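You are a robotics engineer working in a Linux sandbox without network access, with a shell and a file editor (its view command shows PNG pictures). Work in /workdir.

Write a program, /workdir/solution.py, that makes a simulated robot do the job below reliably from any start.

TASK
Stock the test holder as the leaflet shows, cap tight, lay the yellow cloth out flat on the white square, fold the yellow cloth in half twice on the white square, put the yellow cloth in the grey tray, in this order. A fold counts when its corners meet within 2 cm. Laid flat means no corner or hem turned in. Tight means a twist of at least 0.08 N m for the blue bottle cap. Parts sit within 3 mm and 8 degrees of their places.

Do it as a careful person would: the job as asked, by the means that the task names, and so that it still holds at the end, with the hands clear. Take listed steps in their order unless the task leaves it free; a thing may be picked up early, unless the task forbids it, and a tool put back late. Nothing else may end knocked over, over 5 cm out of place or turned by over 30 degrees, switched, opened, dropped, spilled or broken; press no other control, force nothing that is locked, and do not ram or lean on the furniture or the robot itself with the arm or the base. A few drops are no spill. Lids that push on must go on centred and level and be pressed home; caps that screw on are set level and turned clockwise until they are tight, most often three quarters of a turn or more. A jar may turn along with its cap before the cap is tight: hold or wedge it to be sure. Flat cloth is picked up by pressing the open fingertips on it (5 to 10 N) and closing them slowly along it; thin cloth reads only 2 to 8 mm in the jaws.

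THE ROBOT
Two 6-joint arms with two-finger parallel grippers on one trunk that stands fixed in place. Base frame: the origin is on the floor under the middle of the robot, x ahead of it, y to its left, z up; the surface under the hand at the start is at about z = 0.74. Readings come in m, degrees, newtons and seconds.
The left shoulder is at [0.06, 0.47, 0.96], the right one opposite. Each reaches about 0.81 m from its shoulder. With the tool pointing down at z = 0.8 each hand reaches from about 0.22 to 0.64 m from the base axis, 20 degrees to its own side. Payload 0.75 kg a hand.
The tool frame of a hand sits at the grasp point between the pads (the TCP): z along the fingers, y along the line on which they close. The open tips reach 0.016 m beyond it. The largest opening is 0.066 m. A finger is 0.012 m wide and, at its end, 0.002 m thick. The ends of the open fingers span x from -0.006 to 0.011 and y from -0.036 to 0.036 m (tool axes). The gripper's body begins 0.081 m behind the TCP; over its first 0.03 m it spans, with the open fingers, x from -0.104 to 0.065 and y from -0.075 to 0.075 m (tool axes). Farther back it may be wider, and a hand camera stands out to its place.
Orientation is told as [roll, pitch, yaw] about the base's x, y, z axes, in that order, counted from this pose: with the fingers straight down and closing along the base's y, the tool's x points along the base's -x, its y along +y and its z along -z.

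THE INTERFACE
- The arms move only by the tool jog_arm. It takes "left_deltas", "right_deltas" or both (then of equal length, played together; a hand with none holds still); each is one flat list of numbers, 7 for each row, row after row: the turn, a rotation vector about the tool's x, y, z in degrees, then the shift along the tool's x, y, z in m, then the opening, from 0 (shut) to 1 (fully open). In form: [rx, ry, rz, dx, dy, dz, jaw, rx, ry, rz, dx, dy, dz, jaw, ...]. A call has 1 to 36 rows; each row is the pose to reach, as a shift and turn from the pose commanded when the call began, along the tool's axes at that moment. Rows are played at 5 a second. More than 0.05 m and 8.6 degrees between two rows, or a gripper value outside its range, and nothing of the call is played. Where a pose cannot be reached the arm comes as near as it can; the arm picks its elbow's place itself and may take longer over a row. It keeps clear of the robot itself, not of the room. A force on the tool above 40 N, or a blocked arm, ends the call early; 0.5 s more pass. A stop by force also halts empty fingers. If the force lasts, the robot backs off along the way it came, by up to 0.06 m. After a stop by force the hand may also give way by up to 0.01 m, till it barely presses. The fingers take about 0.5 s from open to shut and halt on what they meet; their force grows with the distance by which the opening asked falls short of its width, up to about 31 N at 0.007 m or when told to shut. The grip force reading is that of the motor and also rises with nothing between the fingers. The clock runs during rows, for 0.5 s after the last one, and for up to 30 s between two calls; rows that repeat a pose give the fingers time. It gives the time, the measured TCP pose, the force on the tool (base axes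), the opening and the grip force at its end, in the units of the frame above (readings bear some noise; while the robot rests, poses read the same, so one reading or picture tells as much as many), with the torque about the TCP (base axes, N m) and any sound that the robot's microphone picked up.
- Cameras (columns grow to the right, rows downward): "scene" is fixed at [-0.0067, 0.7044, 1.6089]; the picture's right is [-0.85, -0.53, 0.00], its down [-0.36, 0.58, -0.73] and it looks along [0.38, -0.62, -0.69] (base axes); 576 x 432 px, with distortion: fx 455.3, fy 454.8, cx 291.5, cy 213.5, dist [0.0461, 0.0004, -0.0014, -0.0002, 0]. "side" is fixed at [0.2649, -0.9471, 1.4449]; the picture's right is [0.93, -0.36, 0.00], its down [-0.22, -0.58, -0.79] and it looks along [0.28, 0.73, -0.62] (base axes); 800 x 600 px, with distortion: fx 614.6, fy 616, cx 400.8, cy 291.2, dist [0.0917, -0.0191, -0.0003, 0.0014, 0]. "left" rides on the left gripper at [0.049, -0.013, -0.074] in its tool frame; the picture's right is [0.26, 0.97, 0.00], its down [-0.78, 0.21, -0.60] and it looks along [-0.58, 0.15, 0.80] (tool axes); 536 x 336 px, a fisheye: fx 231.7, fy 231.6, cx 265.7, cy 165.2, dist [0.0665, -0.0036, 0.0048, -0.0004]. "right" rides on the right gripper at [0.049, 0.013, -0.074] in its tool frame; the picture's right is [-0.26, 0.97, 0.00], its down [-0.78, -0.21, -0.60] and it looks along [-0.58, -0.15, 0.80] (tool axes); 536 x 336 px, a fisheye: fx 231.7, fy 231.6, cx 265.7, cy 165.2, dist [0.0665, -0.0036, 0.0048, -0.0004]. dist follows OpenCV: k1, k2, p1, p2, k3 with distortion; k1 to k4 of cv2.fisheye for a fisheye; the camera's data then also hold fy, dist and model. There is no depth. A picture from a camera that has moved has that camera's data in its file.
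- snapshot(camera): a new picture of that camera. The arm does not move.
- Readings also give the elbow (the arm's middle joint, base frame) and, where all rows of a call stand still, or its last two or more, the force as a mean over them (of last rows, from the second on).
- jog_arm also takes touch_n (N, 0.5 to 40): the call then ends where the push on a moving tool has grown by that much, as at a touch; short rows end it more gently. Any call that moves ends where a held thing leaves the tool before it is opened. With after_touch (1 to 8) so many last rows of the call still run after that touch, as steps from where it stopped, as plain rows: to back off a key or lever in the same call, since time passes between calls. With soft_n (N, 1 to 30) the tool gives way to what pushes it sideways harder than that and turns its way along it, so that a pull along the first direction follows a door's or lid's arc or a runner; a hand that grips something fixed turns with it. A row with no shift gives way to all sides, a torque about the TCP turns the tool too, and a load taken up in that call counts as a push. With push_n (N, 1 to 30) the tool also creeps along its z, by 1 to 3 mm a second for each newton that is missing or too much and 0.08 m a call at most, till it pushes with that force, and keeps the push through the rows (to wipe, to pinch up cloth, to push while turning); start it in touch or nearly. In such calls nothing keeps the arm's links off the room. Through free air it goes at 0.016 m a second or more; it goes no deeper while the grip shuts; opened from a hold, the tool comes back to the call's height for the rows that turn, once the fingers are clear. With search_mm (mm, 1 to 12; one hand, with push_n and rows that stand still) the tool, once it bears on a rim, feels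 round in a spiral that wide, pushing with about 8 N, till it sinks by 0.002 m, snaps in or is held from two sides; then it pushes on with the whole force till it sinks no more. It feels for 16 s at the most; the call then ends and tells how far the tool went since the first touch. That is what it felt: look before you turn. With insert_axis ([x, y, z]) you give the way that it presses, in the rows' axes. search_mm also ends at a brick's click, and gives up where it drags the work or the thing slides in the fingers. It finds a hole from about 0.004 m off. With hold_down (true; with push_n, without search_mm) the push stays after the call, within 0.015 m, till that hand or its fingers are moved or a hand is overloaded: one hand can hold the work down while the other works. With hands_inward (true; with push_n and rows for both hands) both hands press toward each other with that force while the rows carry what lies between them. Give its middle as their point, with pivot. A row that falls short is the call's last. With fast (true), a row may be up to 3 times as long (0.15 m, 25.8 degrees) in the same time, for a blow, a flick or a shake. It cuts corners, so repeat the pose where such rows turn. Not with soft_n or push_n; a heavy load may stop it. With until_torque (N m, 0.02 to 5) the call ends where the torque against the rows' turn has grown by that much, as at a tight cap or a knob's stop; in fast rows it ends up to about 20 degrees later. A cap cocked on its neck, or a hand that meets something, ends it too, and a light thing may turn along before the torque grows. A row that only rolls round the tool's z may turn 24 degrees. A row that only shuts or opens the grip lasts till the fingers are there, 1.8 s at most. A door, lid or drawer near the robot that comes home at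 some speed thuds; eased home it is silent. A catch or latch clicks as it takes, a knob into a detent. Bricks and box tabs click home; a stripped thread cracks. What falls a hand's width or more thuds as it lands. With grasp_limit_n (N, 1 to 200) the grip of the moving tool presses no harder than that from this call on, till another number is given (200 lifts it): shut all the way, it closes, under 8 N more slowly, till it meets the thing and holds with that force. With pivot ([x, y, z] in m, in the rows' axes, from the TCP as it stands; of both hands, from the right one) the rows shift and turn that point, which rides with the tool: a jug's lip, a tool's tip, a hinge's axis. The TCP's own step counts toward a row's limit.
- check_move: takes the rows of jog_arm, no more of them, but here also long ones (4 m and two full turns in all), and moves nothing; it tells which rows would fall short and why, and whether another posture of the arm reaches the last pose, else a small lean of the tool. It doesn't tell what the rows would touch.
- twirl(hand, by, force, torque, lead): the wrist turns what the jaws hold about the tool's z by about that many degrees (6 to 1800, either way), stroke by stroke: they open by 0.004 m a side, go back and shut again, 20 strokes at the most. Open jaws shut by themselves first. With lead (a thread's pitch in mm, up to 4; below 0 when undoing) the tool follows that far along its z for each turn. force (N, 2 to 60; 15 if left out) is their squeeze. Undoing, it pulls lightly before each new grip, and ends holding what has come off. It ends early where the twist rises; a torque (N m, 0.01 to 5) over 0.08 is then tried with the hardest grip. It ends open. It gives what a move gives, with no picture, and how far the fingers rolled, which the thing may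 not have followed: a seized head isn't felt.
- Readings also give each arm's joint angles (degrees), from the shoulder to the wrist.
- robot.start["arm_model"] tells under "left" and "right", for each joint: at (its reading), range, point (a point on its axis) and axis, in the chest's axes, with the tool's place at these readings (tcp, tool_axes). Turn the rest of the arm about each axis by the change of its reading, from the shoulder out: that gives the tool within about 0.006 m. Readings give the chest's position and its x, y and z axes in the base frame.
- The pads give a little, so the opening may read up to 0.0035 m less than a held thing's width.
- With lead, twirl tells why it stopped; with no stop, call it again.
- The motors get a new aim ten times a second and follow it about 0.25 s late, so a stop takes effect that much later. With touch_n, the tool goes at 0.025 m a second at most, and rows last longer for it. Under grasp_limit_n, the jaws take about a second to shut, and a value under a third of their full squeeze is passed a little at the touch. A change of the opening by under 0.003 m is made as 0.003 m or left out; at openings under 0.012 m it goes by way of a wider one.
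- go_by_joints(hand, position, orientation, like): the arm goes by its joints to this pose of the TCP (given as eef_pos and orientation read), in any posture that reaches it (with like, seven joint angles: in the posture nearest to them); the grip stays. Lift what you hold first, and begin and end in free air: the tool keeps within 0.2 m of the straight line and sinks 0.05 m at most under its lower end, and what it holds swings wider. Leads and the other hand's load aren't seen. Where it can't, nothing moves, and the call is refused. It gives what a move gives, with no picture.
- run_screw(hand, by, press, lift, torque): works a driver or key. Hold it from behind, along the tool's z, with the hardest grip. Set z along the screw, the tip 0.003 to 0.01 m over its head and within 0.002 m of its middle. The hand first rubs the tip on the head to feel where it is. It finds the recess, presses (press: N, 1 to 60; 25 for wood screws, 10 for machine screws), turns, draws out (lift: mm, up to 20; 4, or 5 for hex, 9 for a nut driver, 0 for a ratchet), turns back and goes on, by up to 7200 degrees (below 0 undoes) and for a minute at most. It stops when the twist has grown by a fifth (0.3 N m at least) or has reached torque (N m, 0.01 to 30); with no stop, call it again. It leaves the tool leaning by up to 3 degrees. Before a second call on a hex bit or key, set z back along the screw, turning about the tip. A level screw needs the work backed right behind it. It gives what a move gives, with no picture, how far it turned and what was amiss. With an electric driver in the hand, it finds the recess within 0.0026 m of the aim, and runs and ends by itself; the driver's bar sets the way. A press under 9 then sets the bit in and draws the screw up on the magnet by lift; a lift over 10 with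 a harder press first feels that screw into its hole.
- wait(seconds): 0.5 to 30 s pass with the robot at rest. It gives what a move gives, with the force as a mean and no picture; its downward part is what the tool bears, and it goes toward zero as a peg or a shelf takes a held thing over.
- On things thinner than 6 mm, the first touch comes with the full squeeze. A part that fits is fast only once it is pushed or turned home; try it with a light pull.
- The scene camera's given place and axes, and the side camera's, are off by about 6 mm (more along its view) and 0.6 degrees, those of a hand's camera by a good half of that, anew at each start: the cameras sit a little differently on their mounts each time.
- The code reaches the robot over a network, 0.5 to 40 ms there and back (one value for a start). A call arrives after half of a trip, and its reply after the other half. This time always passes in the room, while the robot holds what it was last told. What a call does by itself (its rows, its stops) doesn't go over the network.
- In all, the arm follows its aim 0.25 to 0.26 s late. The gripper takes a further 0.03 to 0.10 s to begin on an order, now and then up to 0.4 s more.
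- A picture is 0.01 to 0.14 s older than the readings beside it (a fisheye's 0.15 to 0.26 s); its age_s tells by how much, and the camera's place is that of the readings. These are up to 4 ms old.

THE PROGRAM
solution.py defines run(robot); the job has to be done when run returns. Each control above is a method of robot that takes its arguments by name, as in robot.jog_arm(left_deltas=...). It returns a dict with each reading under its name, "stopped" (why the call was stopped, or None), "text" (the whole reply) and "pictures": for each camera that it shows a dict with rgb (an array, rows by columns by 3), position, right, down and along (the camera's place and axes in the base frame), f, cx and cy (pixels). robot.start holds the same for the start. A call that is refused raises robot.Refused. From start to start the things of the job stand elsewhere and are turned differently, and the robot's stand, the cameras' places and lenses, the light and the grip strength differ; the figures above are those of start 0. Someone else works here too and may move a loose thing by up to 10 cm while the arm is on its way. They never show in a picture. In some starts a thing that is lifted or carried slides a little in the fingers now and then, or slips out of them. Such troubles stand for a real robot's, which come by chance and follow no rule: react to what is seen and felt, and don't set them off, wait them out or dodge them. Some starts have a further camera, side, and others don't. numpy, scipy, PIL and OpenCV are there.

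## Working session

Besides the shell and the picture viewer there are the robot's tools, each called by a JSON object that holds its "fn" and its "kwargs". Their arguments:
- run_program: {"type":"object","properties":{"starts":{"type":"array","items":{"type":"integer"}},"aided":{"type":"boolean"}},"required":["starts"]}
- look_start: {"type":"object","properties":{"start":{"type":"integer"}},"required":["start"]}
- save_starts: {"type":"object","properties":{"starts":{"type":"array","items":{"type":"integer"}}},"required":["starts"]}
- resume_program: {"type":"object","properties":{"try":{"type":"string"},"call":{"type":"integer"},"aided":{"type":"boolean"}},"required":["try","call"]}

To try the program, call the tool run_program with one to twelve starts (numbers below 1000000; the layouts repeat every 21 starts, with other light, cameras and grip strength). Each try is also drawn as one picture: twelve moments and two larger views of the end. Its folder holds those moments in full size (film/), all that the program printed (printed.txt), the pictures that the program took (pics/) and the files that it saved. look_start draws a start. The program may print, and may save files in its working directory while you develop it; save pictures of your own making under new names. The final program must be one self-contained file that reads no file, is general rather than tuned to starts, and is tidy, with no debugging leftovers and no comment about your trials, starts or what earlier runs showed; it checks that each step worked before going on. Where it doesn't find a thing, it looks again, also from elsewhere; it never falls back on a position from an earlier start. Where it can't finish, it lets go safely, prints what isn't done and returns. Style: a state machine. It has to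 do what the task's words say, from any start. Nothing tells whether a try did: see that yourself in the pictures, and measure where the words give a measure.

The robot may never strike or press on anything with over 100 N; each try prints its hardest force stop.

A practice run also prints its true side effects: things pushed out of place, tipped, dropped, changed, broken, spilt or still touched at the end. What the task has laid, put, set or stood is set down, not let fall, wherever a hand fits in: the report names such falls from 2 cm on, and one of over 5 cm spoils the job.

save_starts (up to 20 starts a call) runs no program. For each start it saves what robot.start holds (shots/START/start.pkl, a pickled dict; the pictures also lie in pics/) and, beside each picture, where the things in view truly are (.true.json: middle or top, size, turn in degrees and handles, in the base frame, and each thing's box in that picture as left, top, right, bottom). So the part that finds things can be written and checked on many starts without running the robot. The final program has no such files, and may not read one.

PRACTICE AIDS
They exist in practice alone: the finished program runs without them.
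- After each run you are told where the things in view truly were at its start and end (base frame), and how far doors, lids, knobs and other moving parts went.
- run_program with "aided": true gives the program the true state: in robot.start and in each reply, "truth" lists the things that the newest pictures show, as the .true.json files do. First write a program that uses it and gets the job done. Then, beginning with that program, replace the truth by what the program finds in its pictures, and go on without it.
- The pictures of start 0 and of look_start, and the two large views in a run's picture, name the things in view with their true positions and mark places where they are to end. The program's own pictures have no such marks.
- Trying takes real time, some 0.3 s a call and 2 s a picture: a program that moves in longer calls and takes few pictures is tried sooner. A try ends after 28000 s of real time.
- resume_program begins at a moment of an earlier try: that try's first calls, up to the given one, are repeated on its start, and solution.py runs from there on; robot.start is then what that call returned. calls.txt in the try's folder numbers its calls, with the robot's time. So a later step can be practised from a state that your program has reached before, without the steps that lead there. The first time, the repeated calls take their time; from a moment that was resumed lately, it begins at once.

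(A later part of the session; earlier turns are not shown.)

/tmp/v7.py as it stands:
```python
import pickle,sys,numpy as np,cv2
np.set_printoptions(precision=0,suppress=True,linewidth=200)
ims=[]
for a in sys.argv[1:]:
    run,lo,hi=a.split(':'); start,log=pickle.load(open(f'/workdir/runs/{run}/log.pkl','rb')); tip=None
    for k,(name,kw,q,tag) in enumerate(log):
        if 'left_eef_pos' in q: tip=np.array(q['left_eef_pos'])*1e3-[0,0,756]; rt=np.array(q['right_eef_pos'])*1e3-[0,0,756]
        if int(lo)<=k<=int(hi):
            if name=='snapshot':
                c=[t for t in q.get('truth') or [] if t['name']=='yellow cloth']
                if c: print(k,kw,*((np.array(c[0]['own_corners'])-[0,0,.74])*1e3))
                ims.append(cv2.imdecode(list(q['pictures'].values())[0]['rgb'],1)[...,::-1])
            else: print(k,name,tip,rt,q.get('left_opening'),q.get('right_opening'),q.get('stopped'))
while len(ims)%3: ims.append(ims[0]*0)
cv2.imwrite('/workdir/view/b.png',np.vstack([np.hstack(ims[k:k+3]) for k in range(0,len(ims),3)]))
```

View /workdir/view/b.png

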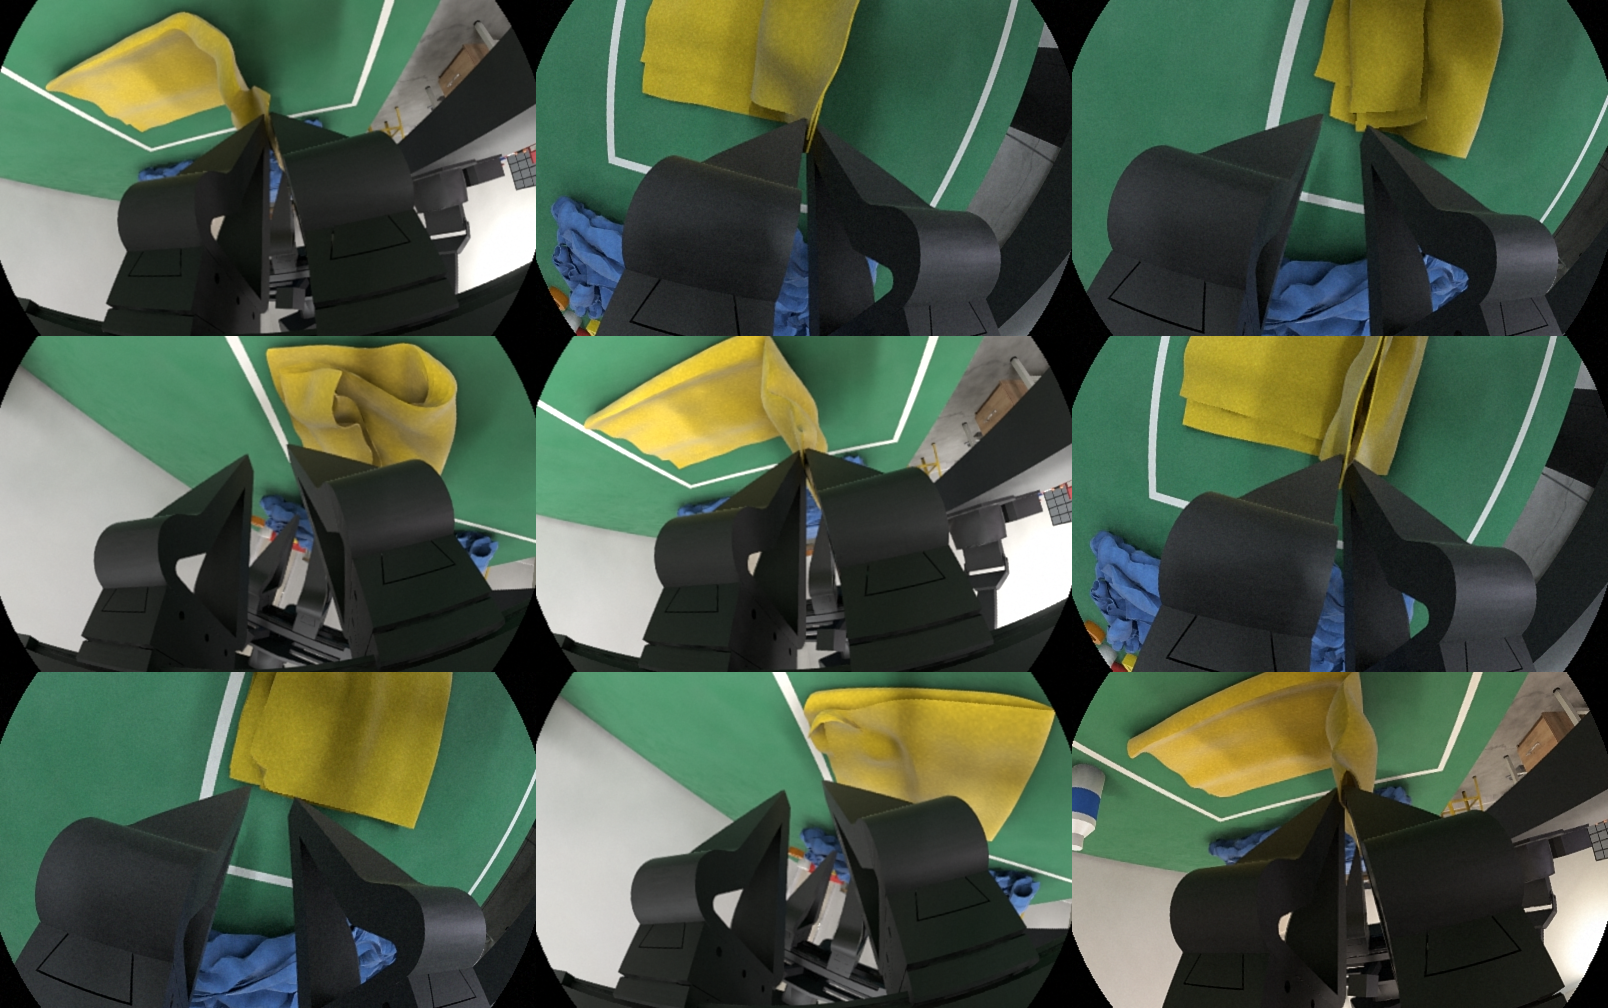

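```bash
cd /workdir; python3 /tmp/v7.py 076_start206:634:634 076_start209:563:563 076_start210:659:659 066_start105:565:565 066_start107:463:463 066_start116:613:613 067_start134:618:618 066_start114:661:661 076_start205:962:962 075_start38:38:38 064_start38:32:32 076_start211:787:787 | cut -c1-200
```

```text
634 {'camera': 'left'} [547. 157.   7.] [553. 163.   3.] [464. 164.  96.] [465. 163.  97.]
563 {'camera': 'left'} [561. 140.   5.] [555. 150.   2.] [467. 145.  85.] [467. 156.  84.]
659 {'camera': 'left'} [561. 171.   3.] [464. 168.  96.] [464. 153.  86.] [566. 171.   2.]
565 {'camera': 'left'} [546. 186.   2.] [547. 185.   1.] [445. 179.  97.] [446. 173. 101.]
463 {'camera': 'left'} [554. 168.   1.] [451. 167.  87.] [451. 163.  86.] [557. 166.   1.]
613 {'camera': 'left'} [563. 168.   1.] [558. 173.   3.] [463. 168.  88.] [463. 179.  91.]
618 {'camera': 'left'} [560. 175.   1.] [467. 174.  98.] [466. 175.  99.] [548. 159.   2.]
661 {'camera': 'left'} [464. 156.  99.] [564. 139.   1.] [564. 149.   1.] [465. 157.  99.]
962 {'camera': 'left'} [471. 148. 108.] [471. 161.  96.] [563. 160.   1.] [548. 172.   1.]
38 {'camera': 'left'} [554. 180.   4.] [460. 171.  96.] [459. 178.  96.] [557. 173.   4.]
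32 {'camera': 'left'} [558. 176.   5.] [462. 175.  98.] [461. 173.  95.] [557. 174.   4.]
787 {'camera': 'left'} [452. 264.   1.] [439. 249.   6.] [358. 223. 109.] [360. 260. 100.]
```

View /workdir/view/b.png

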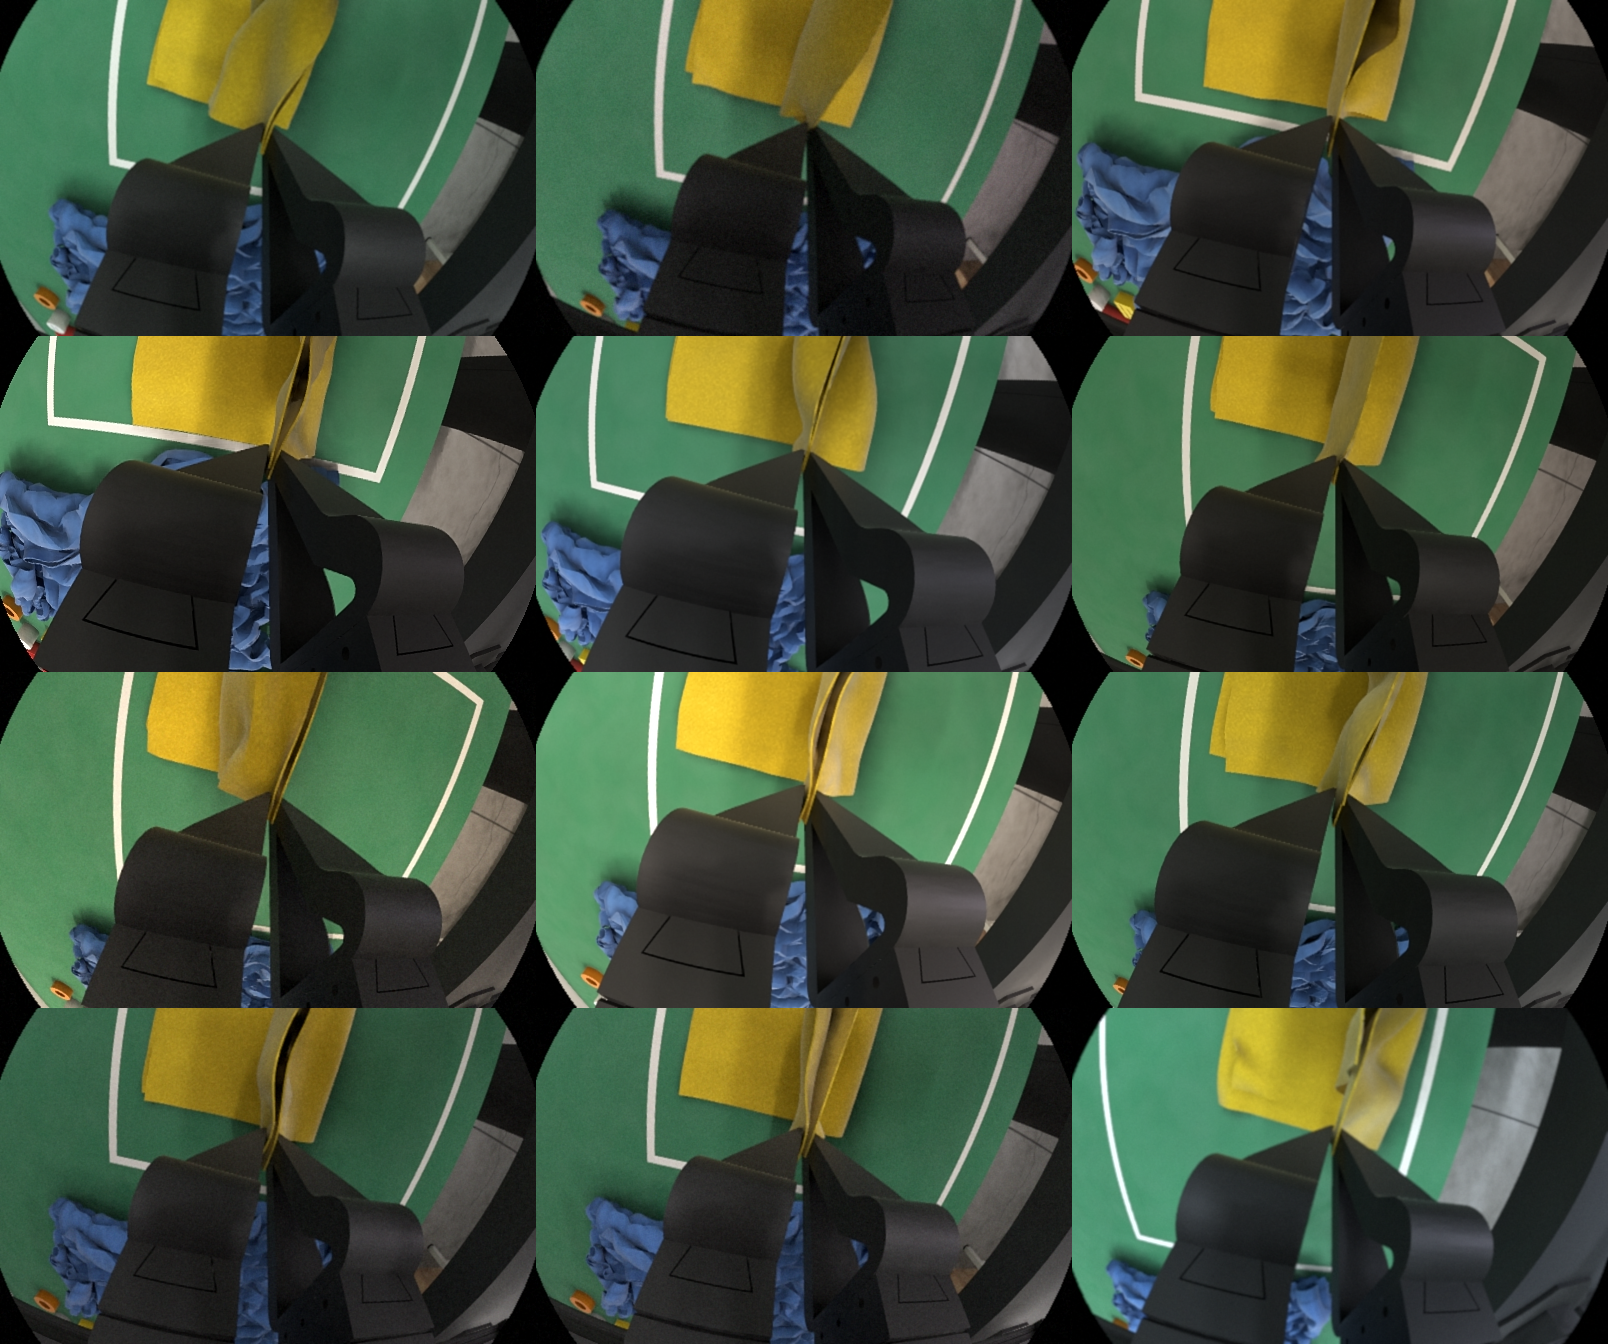

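```bash
cd /workdir; for r in runs/06[67]_* runs/076_* runs/080_*; do awk -v r=$r '/CLOTH/{prev=$0} /true open/{if(f){split(prev,a,"CLOTH"); sub(/ sq.*/,"",a[2]); match($0,/d3 \[[^]]*\]/); print substr(r,6), f, a[2], substr($0,RSTART,RLENGTH); f=0}} /^   SecondFold/{f="2nd"} /^   Stow/{f="   stow"}' $r/out.txt; done | cut -c1-170; stat -c '%y %n' runs/076_start200/out.txt runs/077_start38/solution.py runs/077_start38/out.txt runs/075_start38/out.txt
```

```text
066_start105 2nd  2 0.26  [478, 129] -1 [135, 131, 129] [133, 127, 129] gaps [8, 9, 10, 9] d3 [2, 8, 9, 11, 11, 11]
066_start105    stow  2 0.28  [402, -469] 0 [131, 133, 131] [140, 135, 133] gaps [2, 12, 17, 6] d3 [4, 7, 15, 17, 18, 21]
066_start107 2nd  2 0.24  [511, 113] 3 [119, 123, 123] [135, 129, 129] gaps [4, 15, 13, 13] d3 [3, 9, 10, 11, 11, 12]
066_start107    stow  2 0.26  [428, -437] -4 [139, 133, 134] [136, 126, 120] gaps [5, 20, 4, 12] d3 [2, 7, 8, 9, 13, 13]
066_start108 2nd  None 0.27  [498, 115] -4 [147, 133, 115] [133, 128, 128] gaps [17, 21, 13, 9] d3 [7, 21, 27, 143, 149, 160]
066_start116 2nd  2 0.26  [506, 115] -1 [129, 131, 129] [133, 125, 123] gaps [6, 14, 18, 6] d3 [3, 5, 6, 6, 8, 10]
066_start116    stow  None 0.23  [368, -322] -18 [124, 131, 131] [103, 118, 123] gaps [5, 7, 7, 34] d3 [2, 7, 9, 10, 13, 13]
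067_start118 2nd  1 0.5  [436, 103] 0 [261, 259, 257] [126, 123, 121] gaps [5, 4, 11, 9] d3 [6, 14, 248, 254, 257, 263]
067_start118 2nd  1 0.5  [436, 103] 0 [261, 259, 257] [125, 123, 123] gaps [5, 4, 13, 9] d3 [6, 14, 248, 254, 257, 263]
067_start118 2nd  1 0.5  [436, 103] 0 [261, 259, 257] [125, 124, 123] gaps [5, 4, 13, 9] d3 [6, 14, 248, 254, 257, 263]
067_start118 2nd  1 0.5  [436, 103] 0 [261, 259, 255] [125, 123, 123] gaps [5, 4, 11, 9] d3 [6, 14, 248, 254, 257, 263]
067_start118 2nd  1 0.5  [436, 103] 0 [261, 259, 257] [125, 123, 123] gaps [5, 4, 13, 9] d3 [6, 14, 248, 254, 257, 263]
067_start118 2nd  1 0.5  [436, 103] 0 [261, 259, 255] [125, 123, 123] gaps [5, 4, 13, 9] d3 [6, 14, 248, 254, 257, 263]
067_start118 2nd  1 0.5  [436, 103] 0 [261, 259, 255] [125, 124, 123] gaps [5, 4, 13, 9] d3 [6, 14, 248, 254, 257, 263]
067_start118 2nd  1 0.5  [436, 103] 0 [261, 259, 257] [125, 124, 123] gaps [5, 4, 13, 9] d3 [6, 14, 248, 254, 257, 263]
067_start118 2nd  1 0.5  [436, 103] 0 [261, 259, 255] [126, 123, 123] gaps [5, 4, 11, 9] d3 [6, 14, 248, 254, 257, 263]
067_start118 2nd  1 0.5  [436, 103] 0 [261, 259, 257] [126, 123, 123] gaps [5, 4, 11, 9] d3 [6, 14, 248, 254, 257, 263]
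067_start118 2nd  1 0.5  [436, 103] 0 [261, 260, 257] [125, 123, 124] gaps [5, 4, 11, 9] d3 [6, 14, 248, 254, 257, 263]
067_start118 2nd  1 0.5  [436, 103] 0 [261, 259, 257] [125, 123, 124] gaps [5, 4, 11, 9] d3 [6, 14, 248, 254, 257, 263]
067_start118 2nd  1 0.5  [436, 103] 0 [261, 259, 257] [125, 123, 123] gaps [5, 4, 13, 9] d3 [6, 14, 248, 254, 257, 263]
067_start118 2nd  1 0.5  [436, 103] 0 [261, 259, 257] [125, 124, 123] gaps [5, 4, 11, 9] d3 [6, 14, 248, 254, 257, 263]
067_start118 2nd  1 0.5  [436, 103] 0 [261, 259, 255] [125, 123, 123] gaps [5, 4, 13, 9] d3 [6, 14, 248, 254, 257, 263]
067_start118 2nd  1 0.5  [436, 103] 0 [261, 259, 255] [125, 123, 121] gaps [5, 4, 11, 9] d3 [6, 14, 248, 254, 257, 263]
067_start118 2nd  1 0.5  [436, 103] 0 [261, 259, 257] [125, 124, 123] gaps [5, 4, 13, 9] d3 [6, 14, 248, 254, 257, 263]
067_start118 2nd  1 0.5  [436, 103] 0 [261, 259, 257] [125, 123, 124] gaps [5, 4, 11, 9] d3 [6, 14, 248, 254, 257, 263]
067_start118 2nd  1 0.5  [436, 103] 0 [261, 259, 255] [125, 123, 121] gaps [5, 4, 13, 9] d3 [6, 14, 248, 254, 257, 263]
067_start118 2nd  1 0.5  [436, 103] 0 [261, 259, 255] [125, 123, 123] gaps [5, 4, 11, 9] d3 [6, 14, 248, 254, 257, 263]
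067_start118 2nd  1 0.5  [436, 103] 0 [261, 259, 257] [125, 123, 123] gaps [5, 4, 13, 9] d3 [6, 14, 248, 254, 257, 263]
067_start118 2nd  1 0.5  [436, 103] 0 [262, 259, 255] [126, 123, 123] gaps [5, 4, 11, 9] d3 [6, 14, 248, 254, 257, 263]
067_start118 2nd  1 0.5  [436, 103] 0 [261, 259, 255] [125, 124, 123] gaps [5, 4, 11, 9] d3 [6, 14, 248, 254, 257, 263]
067_start118 2nd  1 0.5  [436, 103] 0 [261, 259, 257] [125, 124, 123] gaps [5, 5, 14, 9] d3 [6, 14, 248, 254, 257, 263]
067_start118 2nd  1 0.5  [436, 103] 0 [261, 259, 257] [126, 123, 123] gaps [5, 4, 13, 9] d3 [6, 14, 248, 254, 257, 263]
067_start118 2nd  1 0.5  [436, 103] 0 [261, 259, 257] [125, 123, 123] gaps [5, 4, 11, 9] d3 [6, 14, 248, 254, 257, 263]
067_start118 2nd  1 0.5  [436, 103] 0 [261, 259, 257] [125, 123, 123] gaps [5, 4, 11, 9] d3 [6, 14, 248, 254, 257, 263]
067_start118 2nd  1 0.5  [436, 103] 0 [261, 259, 256] [125, 123, 124] gaps [5, 4, 13, 9] d3 [6, 14, 248, 254, 257, 263]
067_start118 2nd  1 0.5  [436, 103] 0 [261, 259, 255] [125, 123, 123] gaps [5, 4, 11, 9] d3 [6, 14, 248, 254, 257, 263]
067_start118 2nd  1 0.5  [436, 103] 0 [262, 259, 257] [125, 124, 123] gaps [5, 4, 13, 9] d3 [6, 14, 248, 254, 257, 263]
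067_start118 2nd  1 0.5  [436, 103] 0 [261, 259, 257] [126, 123, 123] gaps [5, 4, 11, 9] d3 [6, 14, 248, 254, 257, 263]
067_start121 2nd  2 0.26  [515, 100] 0 [127, 129, 119] [135, 127, 133] gaps [4, 18, 16, 4] d3 [4, 11, 14, 131, 132, 134]
067_start121    stow  2 0.28  [368, -366] -12 [140, 136, 132] [134, 132, 127] gaps [6, 8, 11, 13] d3 [4, 6, 14, 15, 16, 17]
067_start122 2nd  1 0.47  [433, 110] 0 [255, 247, 239] [123, 119, 125] gaps [13, 7, 11, 13] d3 [24, 25, 229, 242, 245, 259]
067_start123 2nd  1 0.5  [434, 99] -2 [262, 259, 261] [125, 120, 122] gaps [3, 6, 11, 5] d3 [9, 9, 252, 256, 257, 261]
067_start123 2nd  2 0.26  [507, 92] -3 [127, 134, 131] [137, 127, 131] gaps [7, 14, 15, 9] d3 [7, 9, 12, 101, 102, 102]
067_start123    stow  2 0.28  [350, -403] -12 [138, 135, 133] [129, 132, 126] gaps [6, 6, 8, 14] d3 [4, 11, 15, 102, 103, 103]
067_start124 2nd  1 0.5  [434, 122] 0 [255, 249, 247] [120, 125, 128] gaps [9, 3, 4, 8] d3 [3, 6, 251, 253, 255, 257]
067_start124 2nd  1 0.5  [434, 122] 0 [255, 249, 247] [120, 125, 129] gaps [9, 4, 4, 8] d3 [3, 6, 251, 253, 255, 257]
067_start124 2nd  1 0.5  [434, 122] 0 [255, 251, 247] [121, 125, 127] gaps [9, 3, 3, 8] d3 [3, 6, 251, 253, 255, 257]
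067_start124 2nd  1 0.5  [434, 122] 0 [255, 249, 247] [121, 125, 129] gaps [9, 4, 4, 8] d3 [3, 6, 251, 253, 255, 257]
067_start124 2nd  1 0.5  [434, 122] 0 [255, 249, 247] [121, 126, 127] gaps [9, 4, 5, 11] d3 [3, 6, 251, 253, 255, 257]
067_start124 2nd  1 0.5  [434, 122] -1 [255, 249, 247] [121, 125, 127] gaps [9, 4, 4, 10] d3 [3, 6, 251, 253, 255, 257]
067_start124 2nd  1 0.5  [434, 122] -1 [255, 249, 247] [121, 127, 129] gaps [9, 4, 4, 10] d3 [3, 6, 251, 253, 255, 257]
067_start124 2nd  1 0.5  [434, 122] 0 [255, 249, 247] [121, 125, 130] gaps [9, 4, 4, 8] d3 [3, 6, 251, 253, 255, 257]
067_start124 2nd  1 0.5  [434, 122] 0 [255, 251, 247] [121, 125, 127] gaps [9, 4, 4, 8] d3 [3, 6, 251, 253, 255, 257]
067_start124 2nd  1 0.5  [434, 122] 0 [255, 249, 247] [121, 125, 127] gaps [10, 4, 4, 8] d3 [3, 6, 251, 253, 255, 257]
067_start124 2nd  1 0.5  [434, 122] 0 [255, 249, 247] [122, 125, 129] gaps [9, 4, 3, 8] d3 [3, 6, 251, 253, 255, 257]
067_start124 2nd  1 0.5  [434, 122] 0 [255, 249, 247] [122, 126, 130] gaps [9, 4, 4, 7] d3 [3, 6, 251, 253, 255, 257]
067_start124 2nd  1 0.5  [434, 122] 0 [255, 249, 247] [121, 125, 129] gaps [9, 4, 4, 8] d3 [3, 6, 251, 253, 255, 257]
067_start124 2nd  1 0.5  [434, 122] 0 [255, 251, 247] [120, 125, 127] gaps [9, 4, 4, 8] d3 [3, 6, 251, 253, 255, 257]
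067_start124 2nd  1 0.5  [434, 122] 0 [255, 249, 247] [121, 125, 127] gaps [9, 4, 3, 8] d3 [3, 6, 251, 253, 255, 257]
067_start124 2nd  1 0.5  [434, 122] 0 [255, 249, 247] [121, 125, 127] gaps [10, 4, 3, 8] d3 [3, 6, 251, 253, 255, 257]
067_start124 2nd  1 0.5  [434, 122] 0 [255, 251, 247] [121, 125, 131] gaps [9, 4, 4, 8] d3 [3, 6, 251, 253, 255, 257]
067_start124 2nd  1 0.5  [434, 122] 0 [255, 249, 247] [121, 125, 129] gaps [9, 4, 4, 8] d3 [3, 6, 251, 253, 255, 257]
067_start124 2nd  1 0.5  [434, 122] 0 [255, 249, 248] [121, 126, 128] gaps [9, 4, 4, 11] d3 [3, 6, 251, 253, 255, 257]
067_start124 2nd  1 0.5  [434, 122] 0 [255, 249, 247] [121, 125, 127] gaps [9, 4, 3, 8] d3 [3, 6, 251, 253, 255, 257]
067_start124 2nd  1 0.5  [434, 122] 0 [255, 249, 247] [121, 125, 129] gaps [9, 6, 4, 8] d3 [3, 6, 251, 253, 255, 257]
067_start124 2nd  1 0.5  [434, 122] 0 [255, 249, 247] [122, 125, 129] gaps [10, 4, 3, 8] d3 [3, 6, 251, 253, 255, 257]
067_start124 2nd  1 0.5  [434, 122] -1 [255, 249, 247] [121, 126, 128] gaps [9, 4, 6, 11] d3 [3, 6, 251, 253, 255, 257]
067_start124 2nd  1 0.5  [434, 122] 0 [255, 249, 247] [122, 125, 129] gaps [10, 4, 4, 8] d3 [3, 6, 251, 253, 255, 257]
067_start124 2nd  1 0.5  [434, 122] 0 [255, 249, 247] [121, 125, 127] gaps [9, 4, 3, 8] d3 [3, 6, 251, 253, 255, 257]
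067_start124 2nd  1 0.5  [434, 122] 0 [255, 251, 247] [121, 125, 129] gaps [9, 4, 4, 8] d3 [3, 6, 251, 253, 255, 257]
067_start124 2nd  1 0.5  [434, 122] 0 [255, 251, 247] [121, 125, 127] gaps [9, 3, 3, 8] d3 [3, 6, 251, 253, 255, 257]
067_start124 2nd  1 0.5  [434, 122] -1 [255, 249, 248] [121, 126, 128] gaps [9, 3, 4, 11] d3 [3, 6, 251, 253, 255, 257]
067_start124 2nd  1 0.5  [434, 122] 0 [255, 249, 247] [122, 126, 130] gaps [10, 4, 4, 8] d3 [3, 6, 251, 253, 255, 257]
067_start127 2nd  1 0.52  [436, 193] -1 [263, 259, 261] [123, 129, 121] gaps [13, 5, 9, 7] d3 [8, 17, 248, 254, 256, 261]
067_start127 2nd  1 0.52  [436, 193] -1 [263, 260, 261] [123, 130, 121] gaps [13, 6, 9, 7] d3 [8, 17, 248, 254, 256, 261]
067_start127 2nd  1 0.52  [435, 193] -1 [263, 261, 261] [123, 127, 121] gaps [13, 6, 9, 7] d3 [8, 17, 248, 254, 256, 261]
067_start127 2nd  1 0.52  [435, 193] -1 [263, 261, 261] [123, 129, 121] gaps [11, 6, 9, 8] d3 [8, 17, 248, 254, 256, 261]
067_start127 2nd  1 0.52  [436, 193] -1 [263, 260, 261] [124, 131, 121] gaps [13, 6, 9, 8] d3 [8, 17, 248, 254, 256, 261]
067_start127 2nd  1 0.52  [436, 194] -1 [263, 259, 261] [123, 129, 121] gaps [12, 5, 9, 7] d3 [8, 17, 248, 254, 256, 261]
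067_start127 2nd  1 0.52  [436, 193] -1 [263, 260, 261] [123, 129, 121] gaps [13, 5, 9, 7] d3 [8, 17, 248, 254, 256, 261]
067_start127 2nd  1 0.52  [436, 193] -1 [263, 259, 261] [123, 129, 121] gaps [13, 6, 10, 7] d3 [8, 17, 248, 254, 256, 261]
067_start127 2nd  1 0.52  [436, 193] -1 [263, 261, 261] [123, 128, 121] gaps [13, 6, 9, 7] d3 [8, 17, 248, 254, 256, 261]
067_start127 2nd  1 0.52  [436, 194] -1 [263, 259, 261] [123, 131, 121] gaps [12, 6, 9, 7] d3 [8, 17, 248, 254, 256, 261]
067_start127 2nd  1 0.52  [435, 193] -1 [263, 260, 261] [123, 127, 121] gaps [13, 6, 10, 8] d3 [8, 17, 248, 254, 256, 261]
067_start127 2nd  1 0.52  [436, 193] -1 [263, 259, 259] [123, 129, 121] gaps [13, 6, 9, 7] d3 [8, 17, 248, 254, 256, 261]
067_start127 2nd  1 0.52  [436, 193] -1 [263, 259, 261] [123, 129, 121] gaps [13, 5, 9, 7] d3 [8, 17, 248, 254, 256, 261]
067_start127 2nd  1 0.52  [436, 193] -1 [263, 261, 259] [123, 127, 121] gaps [13, 5, 9, 7] d3 [8, 17, 248, 254, 256, 261]
067_start127 2nd  1 0.52  [436, 193] -1 [263, 260, 261] [123, 129, 121] gaps [13, 6, 9, 7] d3 [8, 17, 248, 254, 256, 261]
067_start134 2nd  None 0.23  [521, 112] 0 [109, 113, 115] [137, 131, 131] gaps [7, 19, 14, 4] d3 [20, 21, 25, 27, 28, 30]
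067_start134 2nd  2 0.27  [501, 110] -2 [131, 131, 131] [137, 127, 135] gaps [6, 4, 7, 3] d3 [5, 9, 11, 145, 148, 151]
067_start134    stow  2 0.25  [501, 109] 0 [129, 129, 120] [130, 130, 134] gaps [19, 6, 3, 4] d3 [9, 10, 11, 148, 153, 155]
067_start134    stow  None 0.28  [367, -335] -8 [148, 141, 126] [137, 132, 124] gaps [8, 24, 27, 10] d3 [8, 29, 31, 130, 133, 137]
076_start200 2nd  None 0.51  [430, 123] 2 [276, 263, 255] [117, 125, 125] gaps [7, 14, 11, 18] d3 [23, 31, 226, 248, 249, 272]
076_start202 2nd  None 0.27  [517, 95] 0 [133, 137, 137] [133, 125, 125] gaps [6, 22, 14, 4] d3 [16, 21, 24, 119, 123, 135]
076_start203 2nd  None 0.5  [436, 202] -5 [254, 253, 248] [143, 125, 125] gaps [18, 18, 12, 8] d3 [12, 41, 243, 252, 252, 262]
076_start203 2nd  None 0.49  [434, 187] 5 [266, 261, 249] [115, 123, 126] gaps [8, 18, 6, 18] d3 [27, 37, 217, 235, 253, 272]
076_start205 2nd  2 0.26  [509, 104] 7 [129, 128, 132] [132, 128, 125] gaps [7, 6, 11, 18] d3 [12, 13, 21, 130, 130, 132]
076_start205 2nd  None 0.27  [516, 106] 3 [144, 139, 127] [132, 132, 121] gaps [3, 5, 25, 17] d3 [7, 11, 16, 17, 22, 29]
076_start206 2nd  None 0.25  [503, 108] -6 [132, 130, 121] [140, 124, 101] gaps [8, 30, 28, 4] d3 [7, 12, 19, 41, 46, 46]
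076_start207 2nd  None 0.5  [425, 103] 1 [280, 272, 245] [118, 121, 114] gaps [17, 27, 13, 21] d3 [33, 41, 218, 248, 251, 280]
076_start207 2nd  2 0.27  [505, 97] 0 [130, 137, 125] [139, 127, 129] gaps [7, 20, 17, 8] d3 [9, 18, 20, 120, 123, 130]
076_start207    stow  2 0.29  [354, -394] -18 [142, 136, 132] [143, 136, 125] gaps [10, 7, 11, 11] d3 [7, 19, 21, 106, 107, 108]
076_start209 2nd  2 0.28  [510, 95] 0 [139, 139, 133] [135, 133, 127] gaps [6, 18, 21, 6] d3 [10, 13, 16, 18, 18, 19]
076_start210 2nd  2 0.26  [503, 109] 3 [125, 129, 131] [137, 127, 125] gaps [9, 7, 7, 12] d3 [4, 6, 7, 12, 12, 15]
076_start210    stow  2 0.27  [407, -486] -2 [143, 137, 131] [137, 129, 125] gaps [7, 14, 16, 9] d3 [4, 16, 17, 17, 18, 21]
076_start211 2nd  2 0.27  [389, 206] 0 [129, 137, 125] [145, 132, 127] gaps [3, 16, 20, 7] d3 [8, 11, 18, 35, 38, 47]
080_start299 2nd  None 0.23  [514, 108] 2 [105, 109, 102] [138, 134, 133] gaps [5, 21, 7, 17] d3 [9, 26, 56, 59, 67, 73]
080_start299 2nd  2 0.26  [513, 108] 2 [139, 130, 125] [131, 129, 121] gaps [6, 17, 13, 8] d3 [6, 18, 20, 23, 25, 26]
080_start299    stow  2 0.29  [362, -449] -14 [139, 139, 133] [141, 133, 129] gaps [6, 9, 3, 16] d3 [6, 23, 24, 25, 25, 28]
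080_start300 2nd  1 0.51  [419, 118] 0 [259, 257, 255] [126, 126, 128] gaps [3, 3, 4, 7] d3 [12, 17, 244, 247, 253, 256]
080_start302 2nd  1 0.51  [436, 120] 3 [260, 257, 259] [124, 127, 129] gaps [12, 6, 9, 12] d3 [15, 16, 242, 249, 250, 257]
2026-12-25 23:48:39.454858698 +0000 runs/076_start200/out.txt
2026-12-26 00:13:34.100368140 +0000 runs/077_start38/solution.py
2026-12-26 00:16:40.582783200 +0000 runs/077_start38/out.txt
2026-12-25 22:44:28.631031634 +0000 runs/075_start38/out.txt
```

```bash
cd /workdir; cat /tmp/fe.py | head -40; head -30 src/a_geometry.py; grep -n "time\." src/*.py | head
```

```text
import sys; sys.path.insert(0,'/workdir/tools')
from nw import *
import lib
def synth(c,sx,sy,ang=0):
    O=Outline.__new__(Outline); d=(CLOTH_GRID.xy-c)@np.array([flat(ang),flat(ang+90)]).T
    O.mask=(np.abs(d[...,0])<sx/2)&(np.abs(d[...,1])<sy/2); O.whole=True; O.measure(); return O
def desc(C,sts):
    out=[]
    for st in sts:
        w=C.ways([st],C.width)[0]
        out.append(' '.join(f"{a.hand[0]}{(H.tip.__func__ and (p+R@H.TIP)[:2]*1e3).round().astype(int)}l{round(angle_between(R[:,2],-UP))}h{round(heading_of(R[:,2]))}" for a,[(p,R)] in w.items()))
    return ' | '.join(out)
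for run in sys.argv[1:]:
    J=job_at(run); W=J.place; H=J.hands; W.heap[:]=0; W.loose=[]
    print('==',run,'sq',W.square.origin[:2].round(3),'aim',J.spreading.aim.round(3),'tray',W.tray.origin[:2].round(3),round(heading_of(W.tray.axes[:,0])))
    try:
        t=time.time(); F=FirstFold.plan(H,synth(J.spreading.aim,.258,.258)); print(' F1',round(F.cost,1),round(time.time()-t,1),[round(wrap(p.heading)) for p in F.pinches],'over',round((W.square.origin[1]-.15-(F.end[1]-.023))*1e3),desc(F,[F.rise[-1],F.leave[1]]))
        t=time.time(); G=SecondFold.plan(H,synth(F.middle+[0,.003],.258,.134)); print(' F2',round(G.cost,1),round(time.time()-t,1),desc(G,[(G.here,0,0),G.rise[1],G.leave[0]]))
        t=time.time(); S=Stow.plan(H,synth(G.middle,.132,.134),None); print(' S',round(S.cost,1),round(time.time()-t,1),round(S.pinches[0].heading),'end facing',[[*((x[0]-S.middle)*1e3).round().astype(int).tolist(),round(-135+S.turn*x[2])] for x in S.carry[::2]],desc(S,[S.carry[0],S.leave[0]]))
    except NoWay as e: print('  ',e)
import contextlib
import functools
import itertools

import cv2
import numpy as np
from scipy import ndimage, optimize, sparse

cv2.setNumThreads(1)

HANDS = ("left", "right")
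UP = np.array([0.0, 0.0, 1.0])
TOOL_DOWN = np.diag([-1.0, 1.0, -1.0])


class Failed(Exception):
    """A step that did not work out."""


class Moved(Failed):
    """Something is not where it was last seen."""


class NoWay(Failed):
    """A step cannot be planned."""


class Blocked(Failed):
    """One arm is in the way of the other."""
```

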